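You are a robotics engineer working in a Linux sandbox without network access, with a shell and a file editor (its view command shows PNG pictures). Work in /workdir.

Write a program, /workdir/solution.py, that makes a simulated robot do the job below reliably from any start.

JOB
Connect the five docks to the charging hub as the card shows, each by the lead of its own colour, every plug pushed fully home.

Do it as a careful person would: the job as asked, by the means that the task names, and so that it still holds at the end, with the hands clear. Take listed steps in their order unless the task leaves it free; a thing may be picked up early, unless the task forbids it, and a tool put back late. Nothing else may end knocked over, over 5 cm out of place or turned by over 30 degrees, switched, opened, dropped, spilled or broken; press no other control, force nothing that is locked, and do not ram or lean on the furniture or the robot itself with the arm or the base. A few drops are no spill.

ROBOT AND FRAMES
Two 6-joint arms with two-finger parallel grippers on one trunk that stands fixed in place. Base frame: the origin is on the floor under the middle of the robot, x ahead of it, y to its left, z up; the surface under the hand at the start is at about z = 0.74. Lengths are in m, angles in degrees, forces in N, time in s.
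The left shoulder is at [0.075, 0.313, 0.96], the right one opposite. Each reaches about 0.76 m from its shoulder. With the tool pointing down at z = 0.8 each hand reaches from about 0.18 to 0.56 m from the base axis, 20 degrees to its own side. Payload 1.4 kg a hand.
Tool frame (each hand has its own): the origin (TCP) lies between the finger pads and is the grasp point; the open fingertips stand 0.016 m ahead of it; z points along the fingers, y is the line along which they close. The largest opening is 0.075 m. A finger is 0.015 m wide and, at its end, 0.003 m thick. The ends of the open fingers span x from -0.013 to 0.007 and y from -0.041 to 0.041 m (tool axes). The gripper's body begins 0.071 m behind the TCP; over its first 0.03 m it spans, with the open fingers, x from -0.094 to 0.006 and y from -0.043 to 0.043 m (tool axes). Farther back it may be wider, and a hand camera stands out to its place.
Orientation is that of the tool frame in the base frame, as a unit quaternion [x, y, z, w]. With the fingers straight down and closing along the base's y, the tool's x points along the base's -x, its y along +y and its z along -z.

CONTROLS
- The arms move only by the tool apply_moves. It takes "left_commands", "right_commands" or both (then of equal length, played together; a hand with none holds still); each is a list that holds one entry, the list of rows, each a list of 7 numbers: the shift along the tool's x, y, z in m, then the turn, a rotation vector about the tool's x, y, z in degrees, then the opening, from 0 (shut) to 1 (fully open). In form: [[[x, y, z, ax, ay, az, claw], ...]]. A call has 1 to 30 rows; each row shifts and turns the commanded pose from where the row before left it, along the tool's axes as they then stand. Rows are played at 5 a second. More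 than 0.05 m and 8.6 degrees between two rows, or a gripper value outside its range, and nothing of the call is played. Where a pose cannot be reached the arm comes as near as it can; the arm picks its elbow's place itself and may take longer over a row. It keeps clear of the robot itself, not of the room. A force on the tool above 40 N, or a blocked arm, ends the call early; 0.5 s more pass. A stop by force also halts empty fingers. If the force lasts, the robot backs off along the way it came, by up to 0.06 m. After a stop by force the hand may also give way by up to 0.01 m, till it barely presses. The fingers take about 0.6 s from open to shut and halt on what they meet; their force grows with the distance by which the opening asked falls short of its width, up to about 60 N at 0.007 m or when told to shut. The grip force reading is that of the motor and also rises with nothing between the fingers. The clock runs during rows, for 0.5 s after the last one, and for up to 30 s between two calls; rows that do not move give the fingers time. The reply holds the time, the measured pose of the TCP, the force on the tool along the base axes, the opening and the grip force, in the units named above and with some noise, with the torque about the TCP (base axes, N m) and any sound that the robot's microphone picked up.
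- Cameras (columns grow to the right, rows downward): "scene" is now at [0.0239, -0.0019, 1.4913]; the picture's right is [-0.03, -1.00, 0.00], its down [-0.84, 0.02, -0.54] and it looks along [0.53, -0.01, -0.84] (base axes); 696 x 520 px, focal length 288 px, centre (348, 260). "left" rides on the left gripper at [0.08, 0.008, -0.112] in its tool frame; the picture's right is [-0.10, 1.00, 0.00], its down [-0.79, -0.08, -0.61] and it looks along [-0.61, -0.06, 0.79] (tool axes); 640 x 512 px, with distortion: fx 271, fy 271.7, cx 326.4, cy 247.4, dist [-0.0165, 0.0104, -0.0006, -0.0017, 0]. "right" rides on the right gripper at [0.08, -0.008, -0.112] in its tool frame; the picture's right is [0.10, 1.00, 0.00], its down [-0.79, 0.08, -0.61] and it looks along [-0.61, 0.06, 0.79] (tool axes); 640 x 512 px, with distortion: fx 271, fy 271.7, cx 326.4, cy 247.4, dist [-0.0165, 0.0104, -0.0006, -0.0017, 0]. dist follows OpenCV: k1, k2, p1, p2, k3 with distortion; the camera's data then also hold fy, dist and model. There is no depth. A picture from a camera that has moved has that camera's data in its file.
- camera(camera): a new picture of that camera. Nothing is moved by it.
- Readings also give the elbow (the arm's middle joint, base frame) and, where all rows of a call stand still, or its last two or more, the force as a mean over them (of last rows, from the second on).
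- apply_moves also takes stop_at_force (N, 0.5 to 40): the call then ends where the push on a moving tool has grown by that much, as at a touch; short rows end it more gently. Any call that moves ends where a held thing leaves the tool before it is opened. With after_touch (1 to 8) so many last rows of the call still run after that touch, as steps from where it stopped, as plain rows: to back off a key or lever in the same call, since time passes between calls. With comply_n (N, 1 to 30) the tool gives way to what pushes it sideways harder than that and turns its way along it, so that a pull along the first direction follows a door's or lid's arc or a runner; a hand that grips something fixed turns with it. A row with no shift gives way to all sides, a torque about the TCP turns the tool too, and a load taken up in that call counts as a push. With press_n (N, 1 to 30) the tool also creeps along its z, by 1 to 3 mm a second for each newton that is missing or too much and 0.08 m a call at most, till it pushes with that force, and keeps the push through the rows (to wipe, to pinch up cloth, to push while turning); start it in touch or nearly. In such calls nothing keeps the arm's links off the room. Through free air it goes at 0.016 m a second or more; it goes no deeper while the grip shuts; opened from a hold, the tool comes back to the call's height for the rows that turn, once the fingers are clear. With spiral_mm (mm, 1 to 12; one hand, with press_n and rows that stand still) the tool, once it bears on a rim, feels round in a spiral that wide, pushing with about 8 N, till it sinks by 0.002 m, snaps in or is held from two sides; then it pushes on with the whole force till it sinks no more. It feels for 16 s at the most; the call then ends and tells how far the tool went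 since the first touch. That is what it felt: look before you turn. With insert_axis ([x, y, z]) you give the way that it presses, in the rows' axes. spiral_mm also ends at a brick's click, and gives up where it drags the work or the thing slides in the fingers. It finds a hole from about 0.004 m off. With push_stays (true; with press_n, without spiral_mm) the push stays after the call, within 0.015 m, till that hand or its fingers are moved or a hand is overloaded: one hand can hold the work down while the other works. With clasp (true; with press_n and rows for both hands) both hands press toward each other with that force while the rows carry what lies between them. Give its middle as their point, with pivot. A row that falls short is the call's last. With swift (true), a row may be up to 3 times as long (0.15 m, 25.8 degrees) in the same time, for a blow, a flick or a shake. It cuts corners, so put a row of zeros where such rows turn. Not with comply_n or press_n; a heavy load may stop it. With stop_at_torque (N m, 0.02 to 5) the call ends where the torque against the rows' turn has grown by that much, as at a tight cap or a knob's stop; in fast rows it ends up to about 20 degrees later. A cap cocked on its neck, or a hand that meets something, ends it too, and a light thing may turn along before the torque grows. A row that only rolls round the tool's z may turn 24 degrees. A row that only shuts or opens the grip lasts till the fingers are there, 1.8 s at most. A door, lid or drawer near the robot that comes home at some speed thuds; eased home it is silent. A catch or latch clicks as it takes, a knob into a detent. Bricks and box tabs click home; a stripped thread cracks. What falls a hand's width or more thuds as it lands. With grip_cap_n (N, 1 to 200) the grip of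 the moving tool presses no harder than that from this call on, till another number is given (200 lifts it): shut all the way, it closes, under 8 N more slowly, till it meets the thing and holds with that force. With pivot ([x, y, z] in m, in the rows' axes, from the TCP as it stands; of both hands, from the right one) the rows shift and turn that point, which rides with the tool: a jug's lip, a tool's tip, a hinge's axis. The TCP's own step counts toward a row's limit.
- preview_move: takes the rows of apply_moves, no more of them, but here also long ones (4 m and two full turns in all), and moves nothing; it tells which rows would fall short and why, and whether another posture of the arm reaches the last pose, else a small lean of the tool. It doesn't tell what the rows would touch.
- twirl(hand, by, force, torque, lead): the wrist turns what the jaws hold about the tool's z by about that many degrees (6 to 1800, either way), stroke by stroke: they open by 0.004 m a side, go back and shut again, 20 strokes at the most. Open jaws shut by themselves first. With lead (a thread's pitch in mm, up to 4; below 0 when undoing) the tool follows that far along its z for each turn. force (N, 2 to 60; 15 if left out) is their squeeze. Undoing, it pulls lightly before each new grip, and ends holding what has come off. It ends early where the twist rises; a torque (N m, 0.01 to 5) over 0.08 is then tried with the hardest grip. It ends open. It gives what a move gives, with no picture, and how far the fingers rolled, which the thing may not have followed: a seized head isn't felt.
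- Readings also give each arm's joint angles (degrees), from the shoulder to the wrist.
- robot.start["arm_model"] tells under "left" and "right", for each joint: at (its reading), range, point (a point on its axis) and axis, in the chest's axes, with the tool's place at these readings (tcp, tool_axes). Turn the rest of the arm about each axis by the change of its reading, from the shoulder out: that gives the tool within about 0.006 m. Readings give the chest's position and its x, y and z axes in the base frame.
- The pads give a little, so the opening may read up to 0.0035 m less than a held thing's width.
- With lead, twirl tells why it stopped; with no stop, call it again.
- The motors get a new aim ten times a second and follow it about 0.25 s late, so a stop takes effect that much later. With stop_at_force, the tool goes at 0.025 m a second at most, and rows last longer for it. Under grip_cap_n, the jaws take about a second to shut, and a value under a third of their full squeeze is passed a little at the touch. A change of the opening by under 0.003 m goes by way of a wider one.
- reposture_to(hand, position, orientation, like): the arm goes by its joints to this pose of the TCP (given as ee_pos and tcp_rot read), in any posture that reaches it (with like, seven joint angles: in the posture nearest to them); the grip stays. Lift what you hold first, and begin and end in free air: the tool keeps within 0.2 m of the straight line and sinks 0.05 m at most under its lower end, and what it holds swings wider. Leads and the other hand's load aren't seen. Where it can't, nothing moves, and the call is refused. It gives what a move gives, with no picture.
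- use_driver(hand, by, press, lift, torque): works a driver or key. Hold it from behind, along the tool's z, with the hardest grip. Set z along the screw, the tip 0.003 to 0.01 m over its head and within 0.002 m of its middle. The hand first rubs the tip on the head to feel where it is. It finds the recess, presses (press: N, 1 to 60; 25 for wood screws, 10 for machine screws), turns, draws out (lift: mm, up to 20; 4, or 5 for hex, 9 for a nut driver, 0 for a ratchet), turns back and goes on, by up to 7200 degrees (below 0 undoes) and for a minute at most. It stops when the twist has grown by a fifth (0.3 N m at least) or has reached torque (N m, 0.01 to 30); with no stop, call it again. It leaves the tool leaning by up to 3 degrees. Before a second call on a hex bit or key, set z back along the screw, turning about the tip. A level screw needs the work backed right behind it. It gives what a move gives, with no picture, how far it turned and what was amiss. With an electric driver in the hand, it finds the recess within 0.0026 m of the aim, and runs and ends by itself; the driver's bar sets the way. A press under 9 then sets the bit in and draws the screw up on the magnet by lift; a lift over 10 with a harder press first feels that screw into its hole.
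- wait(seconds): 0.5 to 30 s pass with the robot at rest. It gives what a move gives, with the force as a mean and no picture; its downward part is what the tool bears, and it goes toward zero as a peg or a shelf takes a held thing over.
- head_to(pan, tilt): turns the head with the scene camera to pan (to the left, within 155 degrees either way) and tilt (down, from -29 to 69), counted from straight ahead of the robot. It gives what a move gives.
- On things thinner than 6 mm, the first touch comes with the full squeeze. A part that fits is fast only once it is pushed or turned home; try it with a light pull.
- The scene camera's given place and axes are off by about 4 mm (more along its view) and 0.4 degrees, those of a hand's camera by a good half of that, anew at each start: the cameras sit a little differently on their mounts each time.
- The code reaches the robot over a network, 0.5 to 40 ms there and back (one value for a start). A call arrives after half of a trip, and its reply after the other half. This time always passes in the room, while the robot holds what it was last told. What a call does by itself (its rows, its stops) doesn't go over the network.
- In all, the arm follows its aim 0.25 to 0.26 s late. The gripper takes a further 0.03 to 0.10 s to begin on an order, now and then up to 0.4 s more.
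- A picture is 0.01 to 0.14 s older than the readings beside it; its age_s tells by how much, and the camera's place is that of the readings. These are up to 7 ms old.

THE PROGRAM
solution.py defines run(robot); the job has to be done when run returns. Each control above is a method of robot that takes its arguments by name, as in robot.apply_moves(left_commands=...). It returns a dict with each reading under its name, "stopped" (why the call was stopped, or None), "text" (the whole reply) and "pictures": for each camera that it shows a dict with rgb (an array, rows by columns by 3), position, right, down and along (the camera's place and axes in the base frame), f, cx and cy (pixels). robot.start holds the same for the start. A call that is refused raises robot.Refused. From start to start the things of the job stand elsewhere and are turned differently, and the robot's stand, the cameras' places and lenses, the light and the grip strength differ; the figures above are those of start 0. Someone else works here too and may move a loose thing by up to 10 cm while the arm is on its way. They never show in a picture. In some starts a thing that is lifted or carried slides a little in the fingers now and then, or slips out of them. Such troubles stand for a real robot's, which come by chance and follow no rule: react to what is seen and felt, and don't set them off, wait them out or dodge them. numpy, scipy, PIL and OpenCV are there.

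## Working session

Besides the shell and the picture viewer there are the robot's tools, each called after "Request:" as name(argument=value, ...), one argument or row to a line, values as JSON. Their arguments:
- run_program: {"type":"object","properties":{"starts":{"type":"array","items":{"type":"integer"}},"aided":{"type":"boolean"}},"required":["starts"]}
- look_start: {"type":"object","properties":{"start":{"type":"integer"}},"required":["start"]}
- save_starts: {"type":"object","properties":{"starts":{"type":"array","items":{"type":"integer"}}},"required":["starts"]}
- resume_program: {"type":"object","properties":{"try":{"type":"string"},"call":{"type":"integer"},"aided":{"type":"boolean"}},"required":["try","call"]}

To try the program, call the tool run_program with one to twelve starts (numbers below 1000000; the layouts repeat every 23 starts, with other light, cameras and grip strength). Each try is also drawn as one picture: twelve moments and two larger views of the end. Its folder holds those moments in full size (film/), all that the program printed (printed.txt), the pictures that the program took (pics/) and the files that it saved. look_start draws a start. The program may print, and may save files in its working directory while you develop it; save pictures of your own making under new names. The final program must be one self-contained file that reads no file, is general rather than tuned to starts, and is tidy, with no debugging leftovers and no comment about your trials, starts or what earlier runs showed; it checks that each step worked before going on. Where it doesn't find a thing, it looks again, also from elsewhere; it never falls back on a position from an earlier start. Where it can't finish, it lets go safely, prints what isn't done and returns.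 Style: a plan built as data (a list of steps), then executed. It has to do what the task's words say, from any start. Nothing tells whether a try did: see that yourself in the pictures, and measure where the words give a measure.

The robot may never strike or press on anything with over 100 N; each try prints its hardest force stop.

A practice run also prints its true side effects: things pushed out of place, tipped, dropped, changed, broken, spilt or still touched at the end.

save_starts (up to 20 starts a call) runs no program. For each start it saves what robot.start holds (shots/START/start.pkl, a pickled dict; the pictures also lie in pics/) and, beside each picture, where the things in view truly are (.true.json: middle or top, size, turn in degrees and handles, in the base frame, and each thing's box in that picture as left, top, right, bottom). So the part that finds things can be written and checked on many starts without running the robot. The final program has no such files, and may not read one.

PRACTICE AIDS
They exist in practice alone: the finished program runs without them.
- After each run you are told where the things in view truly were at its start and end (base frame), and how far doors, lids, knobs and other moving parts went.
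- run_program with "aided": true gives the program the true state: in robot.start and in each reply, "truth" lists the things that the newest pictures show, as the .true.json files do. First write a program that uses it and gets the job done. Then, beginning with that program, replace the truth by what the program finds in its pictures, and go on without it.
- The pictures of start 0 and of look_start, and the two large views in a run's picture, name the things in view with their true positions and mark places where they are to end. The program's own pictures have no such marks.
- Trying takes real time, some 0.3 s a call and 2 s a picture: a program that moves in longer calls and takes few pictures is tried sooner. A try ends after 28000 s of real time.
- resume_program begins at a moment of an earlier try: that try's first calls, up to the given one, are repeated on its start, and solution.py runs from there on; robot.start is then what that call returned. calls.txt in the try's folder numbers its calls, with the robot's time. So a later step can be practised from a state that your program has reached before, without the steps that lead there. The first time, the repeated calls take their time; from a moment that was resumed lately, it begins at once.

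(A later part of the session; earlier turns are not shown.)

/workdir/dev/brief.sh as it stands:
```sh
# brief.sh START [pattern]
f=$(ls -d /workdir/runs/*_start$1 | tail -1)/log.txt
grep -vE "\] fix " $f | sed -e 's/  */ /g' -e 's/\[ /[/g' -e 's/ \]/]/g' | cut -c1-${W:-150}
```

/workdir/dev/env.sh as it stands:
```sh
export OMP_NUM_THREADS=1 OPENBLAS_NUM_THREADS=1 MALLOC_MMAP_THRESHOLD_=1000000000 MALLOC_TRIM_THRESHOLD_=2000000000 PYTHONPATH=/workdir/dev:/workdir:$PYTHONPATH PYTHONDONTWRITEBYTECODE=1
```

View /workdir/dev/v.png

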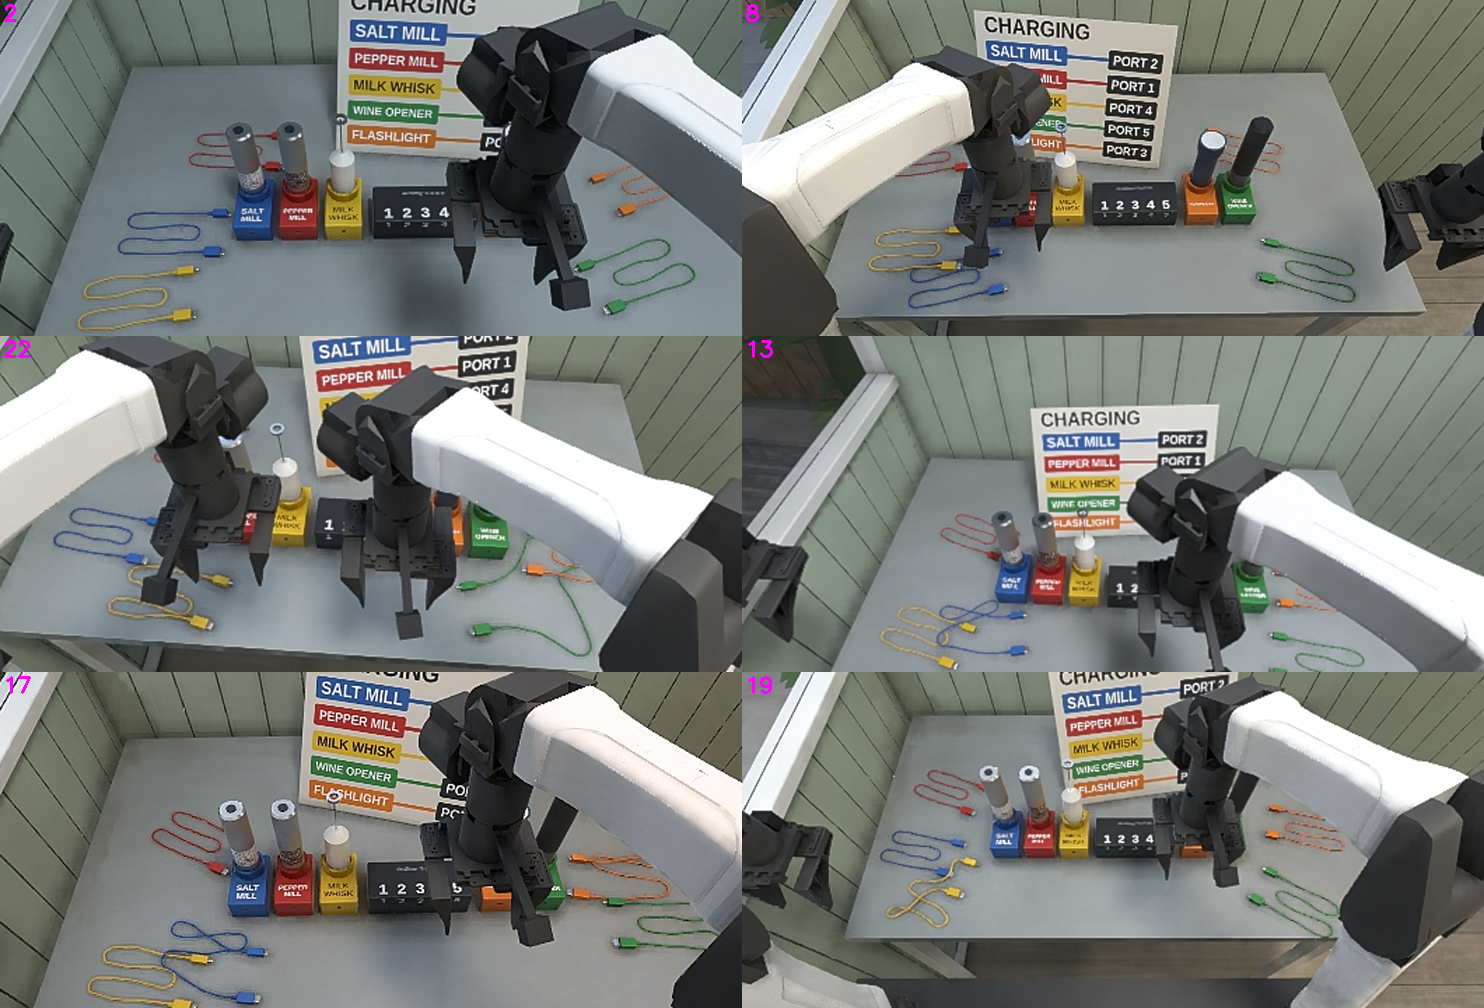

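```bash
cd /workdir; . dev/env.sh; python dev/pp.py 013; python dev/truth.py
```

```text
138 21 yh L 25 (0.1,0.5>-2.5,-1.0) (-0.6,1.9>-1.5,0.4) (0.2,-0.9>0.1,0.6) OK
138 73 bh L 25 (0.5,0.2>-1.2,-0.1) (-0.3,2.1>0.2,1.6) OK
138 160 rh L 25 (0.9,0.6>-0.6,0.7) (1.4,2.8>-1.0,1.0) (1.0,-0.6>0.6,-2.7) (-0.9,1.2>-1.6,1.7) (1.3,1.3>1.2,1.5) OK
138 215 rd L 40 (1.1,1.3>0.9,-4.4) (-0.1,1.7>1.8,1.6) OK
139 21 yh L 25 (0.2,0.1>2.7,-3.6) (-0.4,3.0>0.4,0.8) OK
140 66 bh L 30 (0.7,1.2>-1.7,-2.8) (-0.4,2.5>-2.7,0.3) (0.2,-0.7>-1.0,0.2) OK
140 232 rh L 25 (0.4,0.4>-2.3,-3.9) (-0.3,1.2>-0.1,0.1) OK
140 331 oh R 25 (-0.4,0.7>-0.5,-0.2) (0.1,2.3>-0.7,0.8) OK
140 497 rh L 25 (0.1,0.1>-1.1,-6.2) (-0.1,0.3>-0.6,0.5) OK
141 21 yh L 25 (0.6,0.5>-3.6,0.0) (0.5,1.4>0.3,1.4) OK
142 123 yh L 25 (1.2,-0.7>-2.8,1.1) (0.3,1.7>-3.3,0.6) (1.0,-0.4>-1.2,1.3) OK
142 300 rd L 30 (-0.1,0.8>1.8,0.9) (1.3,1.1>2.4,1.8) (0.9,1.1>2.2,-1.3) (-0.6,1.7>0.3,0.6) (2.6,1.5>3.1,0.5) FAIL
142 370 rd L 30 (0.4,0.8>1.6,1.8) (0.2,2.7>4.2,6.0) (2.1,-0.4>2.0,0.9) (-0.9,2.4>-0.2,2.6) (4.2,-0.4>1.6,1.4) FAIL
142 452 rd L 30 (0.7,1.1>-0.3,4.0) (-1.8,1.6>3.2,1.8) (-0.2,-0.8>-0.4,3.7) (-0.7,1.2>-6.0,4.0) (1.6,0.3>5.7,1.7) FAIL
144 21 yh L 25 (0.5,0.9>-3.5,-1.5) (0.8,3.0>-3.6,1.2) (-0.1,0.6>-2.1,-0.6) (-1.2,0.9>-3.2,-1.4) (2.5,2.5>-0.6,-0.2) FAIL
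144 102 yd L 30 (-0.2,1.9>-0.2,0.6) (0.5,1.8>-0.4,0.2) OK
144 127 bh L 25 (-0.5,1.6>-2.5,0.1) (-0.5,1.5>-1.6,1.0) (-0.5,-0.1>-1.6,0.0) (-0.6,0.8>-3.0,-0.4) (1.6,1.3>0.4,0.9) OK
144 243 gd R 30 (1.0,1.3>-1.2,-0.2) (-0.3,1.5>0.7,-1.6) OK
145 21 yh L 30 (-0.3,-0.1>-3.2,-1.1) (0.6,2.3>-3.1,0.0) (-0.1,0.2>-3.8,-1.0) (-1.5,1.4>-4.2,-0.2) (0.7,1.3>1.1,0.8) OK
145 102 bd L 30 (-0.6,0.4>0.0,-2.9) (-0.7,1.9>-1.7,0.5) OK
146 21 bh L 25 (0.6,1.7>-1.3,0.5) (2.0,1.6>-1.2,1.4) (-0.2,-0.6>-2.4,-1.2) (-1.2,0.7>-3.1,0.4) (1.3,2.3>0.6,2.0) OK
146 103 yh L 25 (2.1,0.8>-1.1,-1.2) FAIL
146 204 rd L 30 (-0.4,1.6>3.7,-1.3) (0.9,1.9>3.8,0.8) (2.2,1.0>-0.5,0.1) OK
146 246 gh R 25 (-1.5,0.1>-3.2,0.1) (0.9,2.7>0.5,0.2) OK
146 344 od R 40 (0.4,2.0>-0.3,-4.2) (0.2,1.8>0.3,0.7) OK
147 21 yh L 35 (1.9,0.3>-5.1,-0.1) (0.9,-0.5>-1.2,-2.8) (-0.6,-4.5>-0.1,1.4) OK
147 83 bh L 25 (0.8,2.3>-3.4,-0.6) (0.7,2.4>-1.8,1.6) (1.0,-0.2>-3.5,0.5) (-1.1,0.8>-5.6,-2.4) (2.0,0.3>-3.1,-1.2) FAIL
147 149 bh L 25 (0.5,0.2>-1.8,-0.4) (0.2,2.9>-0.2,1.4) OK
147 206 rh L 25 (0.5,0.3>-4.0,0.7) (-0.2,1.4>-2.6,1.2) (0.2,-0.6>-2.1,0.6) (-2.1,0.4>-3.4,0.4) (1.1,0.8>0.1,1.5) OK
149 21 yh L 40 (0.4,0.8>-4.1,-0.4) (-0.3,2.6>-2.7,1.5) (-0.4,0.9>-1.9,-0.9) (-1.0,0.6>-3.8,-0.6) (2.2,1.0>0.4,0.9) OK
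149 87 bh L 25 (0.3,1.2>-1.8,-1.0) (-0.4,3.6>-1.9,0.7) (-0.1,-0.5>-2.0,0.2) (-2.2,1.6>-3.6,-0.7) (2.3,1.1>-0.4,0.9) OK
('bd', 'L') 11 first 10 seated y,z [0.1 0.2] [1.2 0.5]
('bh', 'L') 12 first 6 seated y,z [-0.1  0.9] [0.5 0.7]
('gd', 'R') 12 first 11 seated y,z [ 0.2 -0.3] [0.6 0.6]
('gh', 'R') 12 first 11 seated y,z [0.3 0.7] [0.8 0.8]
('od', 'R') 11 first 10 seated y,z [0.1 0.4] [1.1 0.6]
('oh', 'R') 12 first 11 seated y,z [0.3 0.6] [0.8 0.5]
('rd', 'L') 9 first 7 seated y,z [-0.1  0.3] [0.7 0.5]
('rh', 'L') 12 first 8 seated y,z [-0.3  0.8] [0.6 0.7]
('yd', 'L') 12 first 11 seated y,z [-0.6 -0. ] [0.3 0.3]
('yh', 'L') 9 first 2 seated y,z [0.2 1. ] [0.6 0.3]
('yh', 'R') 3 first 3 seated y,z [0.1 0.2] [0.2 0.4]
 0 o0.48,-0.02 |y -14, 29 a -92 r27  -6, 29 r35|b   5, 39 a -86 r46  14, 40 r55|r  21, 33 a -78 r61  29, 34 r69|g -13,-31 a 115 r27  -6,-27 r35|o   6,-32 a 101 r46  14,-30 r54
 1 o0.48,-0.07 |y -16, 30 a -92 r26  -8, 30 r34|b -12, 30 a -95 r30  -3, 30 r38|r  14, 40 a -76 r54  22, 42 r63|g  -8,-35 a  93 r34   0,-35 r42|o  15,-27 a  55 r55  22,-32 r63
 2 o0.53,-0.12 |y -15, 40 a -84 r31  -6, 41 r39|b  -2, 37 a -92 r44   6, 37 r52|r  17, 28 a -94 r65     -     |g -14,-30 a 110 r33  -6,-27 r40|o   5,-38 a 113 r54  13,-35 r61
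 3 o0.48,-0.07 |y -17, 39 a -88 r23  -9, 39 r32|b  -3, 41 a-105 r38   5, 39 r46|r     -       19, 35 r60|g -15,-31 a  67 r27  -7,-34 r35|o   7,-32 a  61 r48  14,-36 r56
 4 o0.48,-0.07 |y -11, 33 a -81 r30  -3, 34 r38|b -15, 27 a -68 r28  -7, 30 r34|r  21, 37 a -81 r62  30, 38 r70|g -12,-32 a 100 r30  -4,-31 r38|o   7,-34 a  84 r48  15,-34 r57
 5 o0.48,-0.07 |y -16, 24 a-102 r28  -8, 22 r36|b  -3, 44 a-104 r38   5, 42 r46|r     -          -     |g  -9,-32 a 121 r32  -2,-28 r39|o   7,-35 a  80 r49  15,-38 r57
 6 o0.48,-0.07 |y -15, 35 a -79 r25  -7, 36 r33|b  -4, 42 a -87 r37   4, 42 r45|r  11, 42 a -78 r52  20, 44 r60|g -13,-23 a  62 r28  -5,-27 r35|o  -3,-32 a  70 r38   5,-35 r46
 7 o0.48,-0.07 |y -17, 29 a -75 r25  -9, 31 r33|b  -4, 42 a -59 r37   4, 46 r45|r   8, 39 a -98 r49  16, 38 r57|g -14,-25 a 114 r27  -6,-22 r35|o  -2,-33 a  95 r40   7,-32 r48
 8 o0.48,-0.07 |y -10, 38 a -90 r31  -1, 39 r39|b -15, 28 a -78 r28  -7, 30 r35|r  17, 40 a -82 r57     -     |g -13,-26 a  72 r28  -5,-29 r36|o  19,-19 a  74 r60  27,-21 r68
 9 o0.48,-0.12 |y -16, 36 a-102 r25  -8, 34 r34|b  -3, 39 a -92 r38   5, 38 r46|r  13, 41 a -72 r54  21, 44 r62|g -15,-21 a  52 r26  -8,-26 r33|o   9,-33 a  84 r51  17,-33 r59
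10 o0.48,-0.07 |y -12, 37 a -80 r28  -4, 38 r36|b -12, 28 a -84 r30  -3, 29 r38|r  16, 43 a -98 r57  25, 42 r65|g  -9,-37 a 124 r34  -2,-33 r40|o   4,-34 a 113 r46  12,-31 r53
11 o0.48,-0.12 |y -15, 31 a -92 r28  -7, 31 r36|b -11, 35 a -88 r31  -3, 36 r39|r  11, 39 a -89 r52  20, 39 r60|g -14,-22 a 126 r27  -7,-17 r34|o   3,-36 a  93 r47  12,-36 r55
12 o0.48,-0.12 |y -14, 30 a -76 r30  -5, 32 r37|b  -3, 40 a -96 r38   6, 39 r47|r   2, 40 a -96 r43  10, 39 r51|g -11,-28 a  70 r31  -3,-31 r39|o   7,-31 a  86 r49  16,-32 r57
13 o0.48,-0.07 |y -15, 41 a-107 r26  -7, 38 r34|b -11, 27 a -79 r31  -3, 29 r39|r  13, 37 a-112 r53     -     |g -14,-26 a  79 r27  -6,-28 r35|o   3,-31 a  86 r44  11,-31 r52
14 o0.48,-0.07 |y -14, 33 a -65 r27  -7, 36 r34|b -16, 27 a -84 r27  -8, 28 r35|r  16, 37 a -92 r57  25, 36 r65|g -16,-27 a  81 r25  -7,-28 r33|o     -          -     
15 o0.48,-0.02 |y -17, 30 a-101 r24  -8, 29 r33|b  -4, 41 a -94 r37   4, 41 r46|r  16, 38 a-100 r56  24, 37 r64|g -12,-22 a  55 r29  -5,-27 r35|o  12,-33 a 101 r53     -     
16 o0.48,-0.07 |y -15, 26 a-105 r28  -7, 24 r36|b  -4, 43 a -95 r36   4, 42 r45|r  12, 41 a -81 r52  20, 42 r61|g -15,-25 a  65 r26  -7,-29 r34|o   5,-31 a  87 r46  13,-31 r54
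17 o0.48,-0.12 |y -17, 40 a-101 r24  -8, 38 r33|b -16, 29 a -96 r29  -7, 29 r36|r  11, 38 a-120 r52     -     |g  -7,-36 a  87 r37   1,-36 r45|o   3,-30 a  77 r45  11,-32 r53
18 o0.48,-0.17 |y -11, 27 a-121 r37  -4, 22 r45|b  -3, 40 a -98 r38   5, 39 r46|r  13, 40 a -89 r55  22, 40 r63|g  -8,-28 a  79 r35   0,-30 r44|o   7,-36 a 105 r52  15,-34 r59
19 o0.48,-0.07 |y  -9, 41 a-107 r31  -1, 39 r39|b  -4, 45 a-104 r37   4, 43 r45|r  14, 42 a-113 r55  22, 39 r62|g -11,-27 a  57 r29  -4,-32 r37|o   6,-34 a  75 r48  15,-36 r56
20 o0.48,+0.03 |y -15, 31 a -93 r26  -6, 31 r34|b  -5, 42 a -87 r38   4, 42 r46|r   9, 42 a -94 r51  17, 42 r59|g -16,-28 a  62 r26  -8,-31 r32|o  16,-21 a 108 r59  25,-18 r67
21 o0.48,-0.07 |y  -9, 39 a-118 r32  -1, 35 r39|b  -3, 44 a -94 r38   5, 43 r46|r  11, 45 a-103 r52  19, 43 r60|g -14,-26 a 112 r27  -6,-23 r35|o   9,-31 a  98 r50  17,-30 r58
22 o0.48,+0.03 |y -16, 27 a-103 r24  -8, 25 r32|b  -5, 41 a -99 r38   3, 40 r46|r  21, 28 a -83 r61     -     |g -14,-21 a 104 r30  -6,-19 r38|o  -2,-31 a  84 r39   6,-32 r47
```

```bash
cd /workdir; . dev/env.sh; for s in 145 149 148; do sh dev/brief.sh $s | grep -B7 "not seen" | cut -c1-140; done
```

```text
[184 365] hover insert gd91(-59,-215,z5,a114) [0.3451 2.1361 -0.1039]
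[184 365] HOLD green dock insert right cost 1.7 [-0.0577 -0.2284 0.0184] tilt 30 heading 94 None
[185 368] close [1.3 0.5 -1.9]
[186 370] down 0.008 [1.8 1.5 -1.]
[187 371] took gap 13.2 [1.7376 1.1067 -1.0491] height -0.0 plug z 5.4
[189 372] held 0 fit 0.77 [3. -0.1 0.5] [-0.1 -0.3 -0.5] front 4.1 rear z -6.2 | free 0.76 [1.8 -0.2 1.]
[191 376] held 0 fit 0.12 [-0.2 0.4 0.1] [0.1 0.2 -0.2] front 4.3 rear z -6.3 | free 0.12 [-0.7 0.3 0.3]
[191 376] PRINT connect green dock: it is not seen in the fingers
[239 433] hover insert gd85(-51,-152,z5,a110) [-2.9619 -0.4647 -1.19]
[239 433] HOLD green dock insert right cost 2.2 [-0.0507 -0.1655 0.0184] tilt 30 heading 90 None
[240 437] close [-0.3 1.4 -0.8]
[241 438] down 0.008 [-0.5 0.5 -0.7]
[242 440] took gap 12.9 [0.0046 -0.0599 -0.7035] height 0.3 plug z 4.7
[244 441] held 0 fit 0.72 [2.9 0.1 -0.4] [0.4 0.7 -0.1] front 3.0 rear z -5.6 | free 0.73 [3.7 0.1 -0.7]
[246 445] held 0 fit 0.16 [-0.1 -0.5 -0.] [-0.1 -0. 0.2] front 3.1 rear z -5.6 | free 0.17 [-0.1 -0.5 -0.]
[246 445] PRINT connect green dock: it is not seen in the fingers
[311 670] hover insert od95(104,-300,z5,a-6) [3.0625 5.1818 2.3394]
[311 670] HOLD orange dock insert right cost 3.6 [0.0911 -0.3027 0.0184] tilt 30 heading 14 None
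[312 674] close [1.9 -0.5 0.7]
[313 675] down 0.008 [1.4 -0.9 -3.3]
[314 676] took gap 12.9 [3.4939 -0.8172 -3.4279] height -2.4 plug z 5.0
[316 678] held 0 fit 0.64 [5.8 0.6 0.9] [0. -1.9 0.7] front 3.5 rear z -6.3 | free 0.63 [1.4 0.4 1.8]
[318 684] held 2 fit 0.27 [3.2 0.7 -0.] [0. -0.1 -0.2] front 0.3 rear z -6.2 | free 0.35 [-0.3 0.6 1.8]
[318 684] PRINT connect orange dock: it is not seen in the fingers
```

```bash
cd /workdir; . dev/env.sh; PYTHONPATH=dev python dev/show.py 2 3 200,150,440,380 145:189 145:191 149:244 149:246 148:316 148:318
```

```text
Traceback (most recent call last):
  File "/workdir/dev/show.py", line 2, in <module>
    from lib import load_calls
  File "/workdir/dev/lib.py", line 1, in <module>
    import pickle, numpy as np, json, cv2
ModuleNotFoundError: No module named 'cv2'
```

View /workdir/dev/v.png

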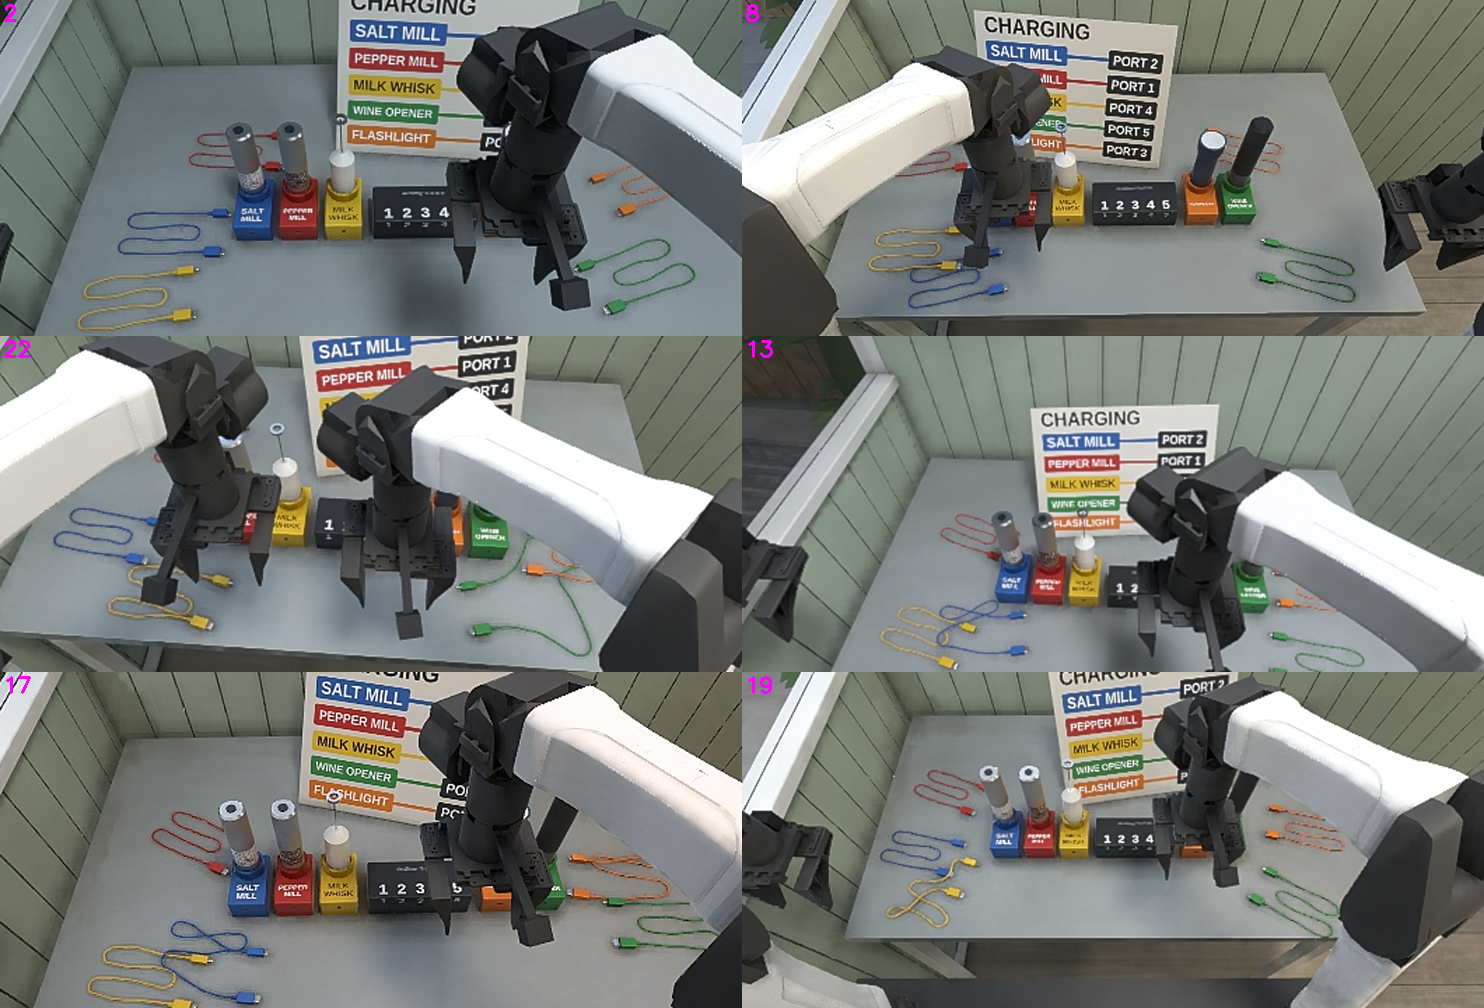

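```bash
cd /workdir; . dev/env.sh; python dev/show.py 2 3 200,150,440,380 145:189 145:191 149:244 149:246 148:316 148:318
```

```text
(no output)
```

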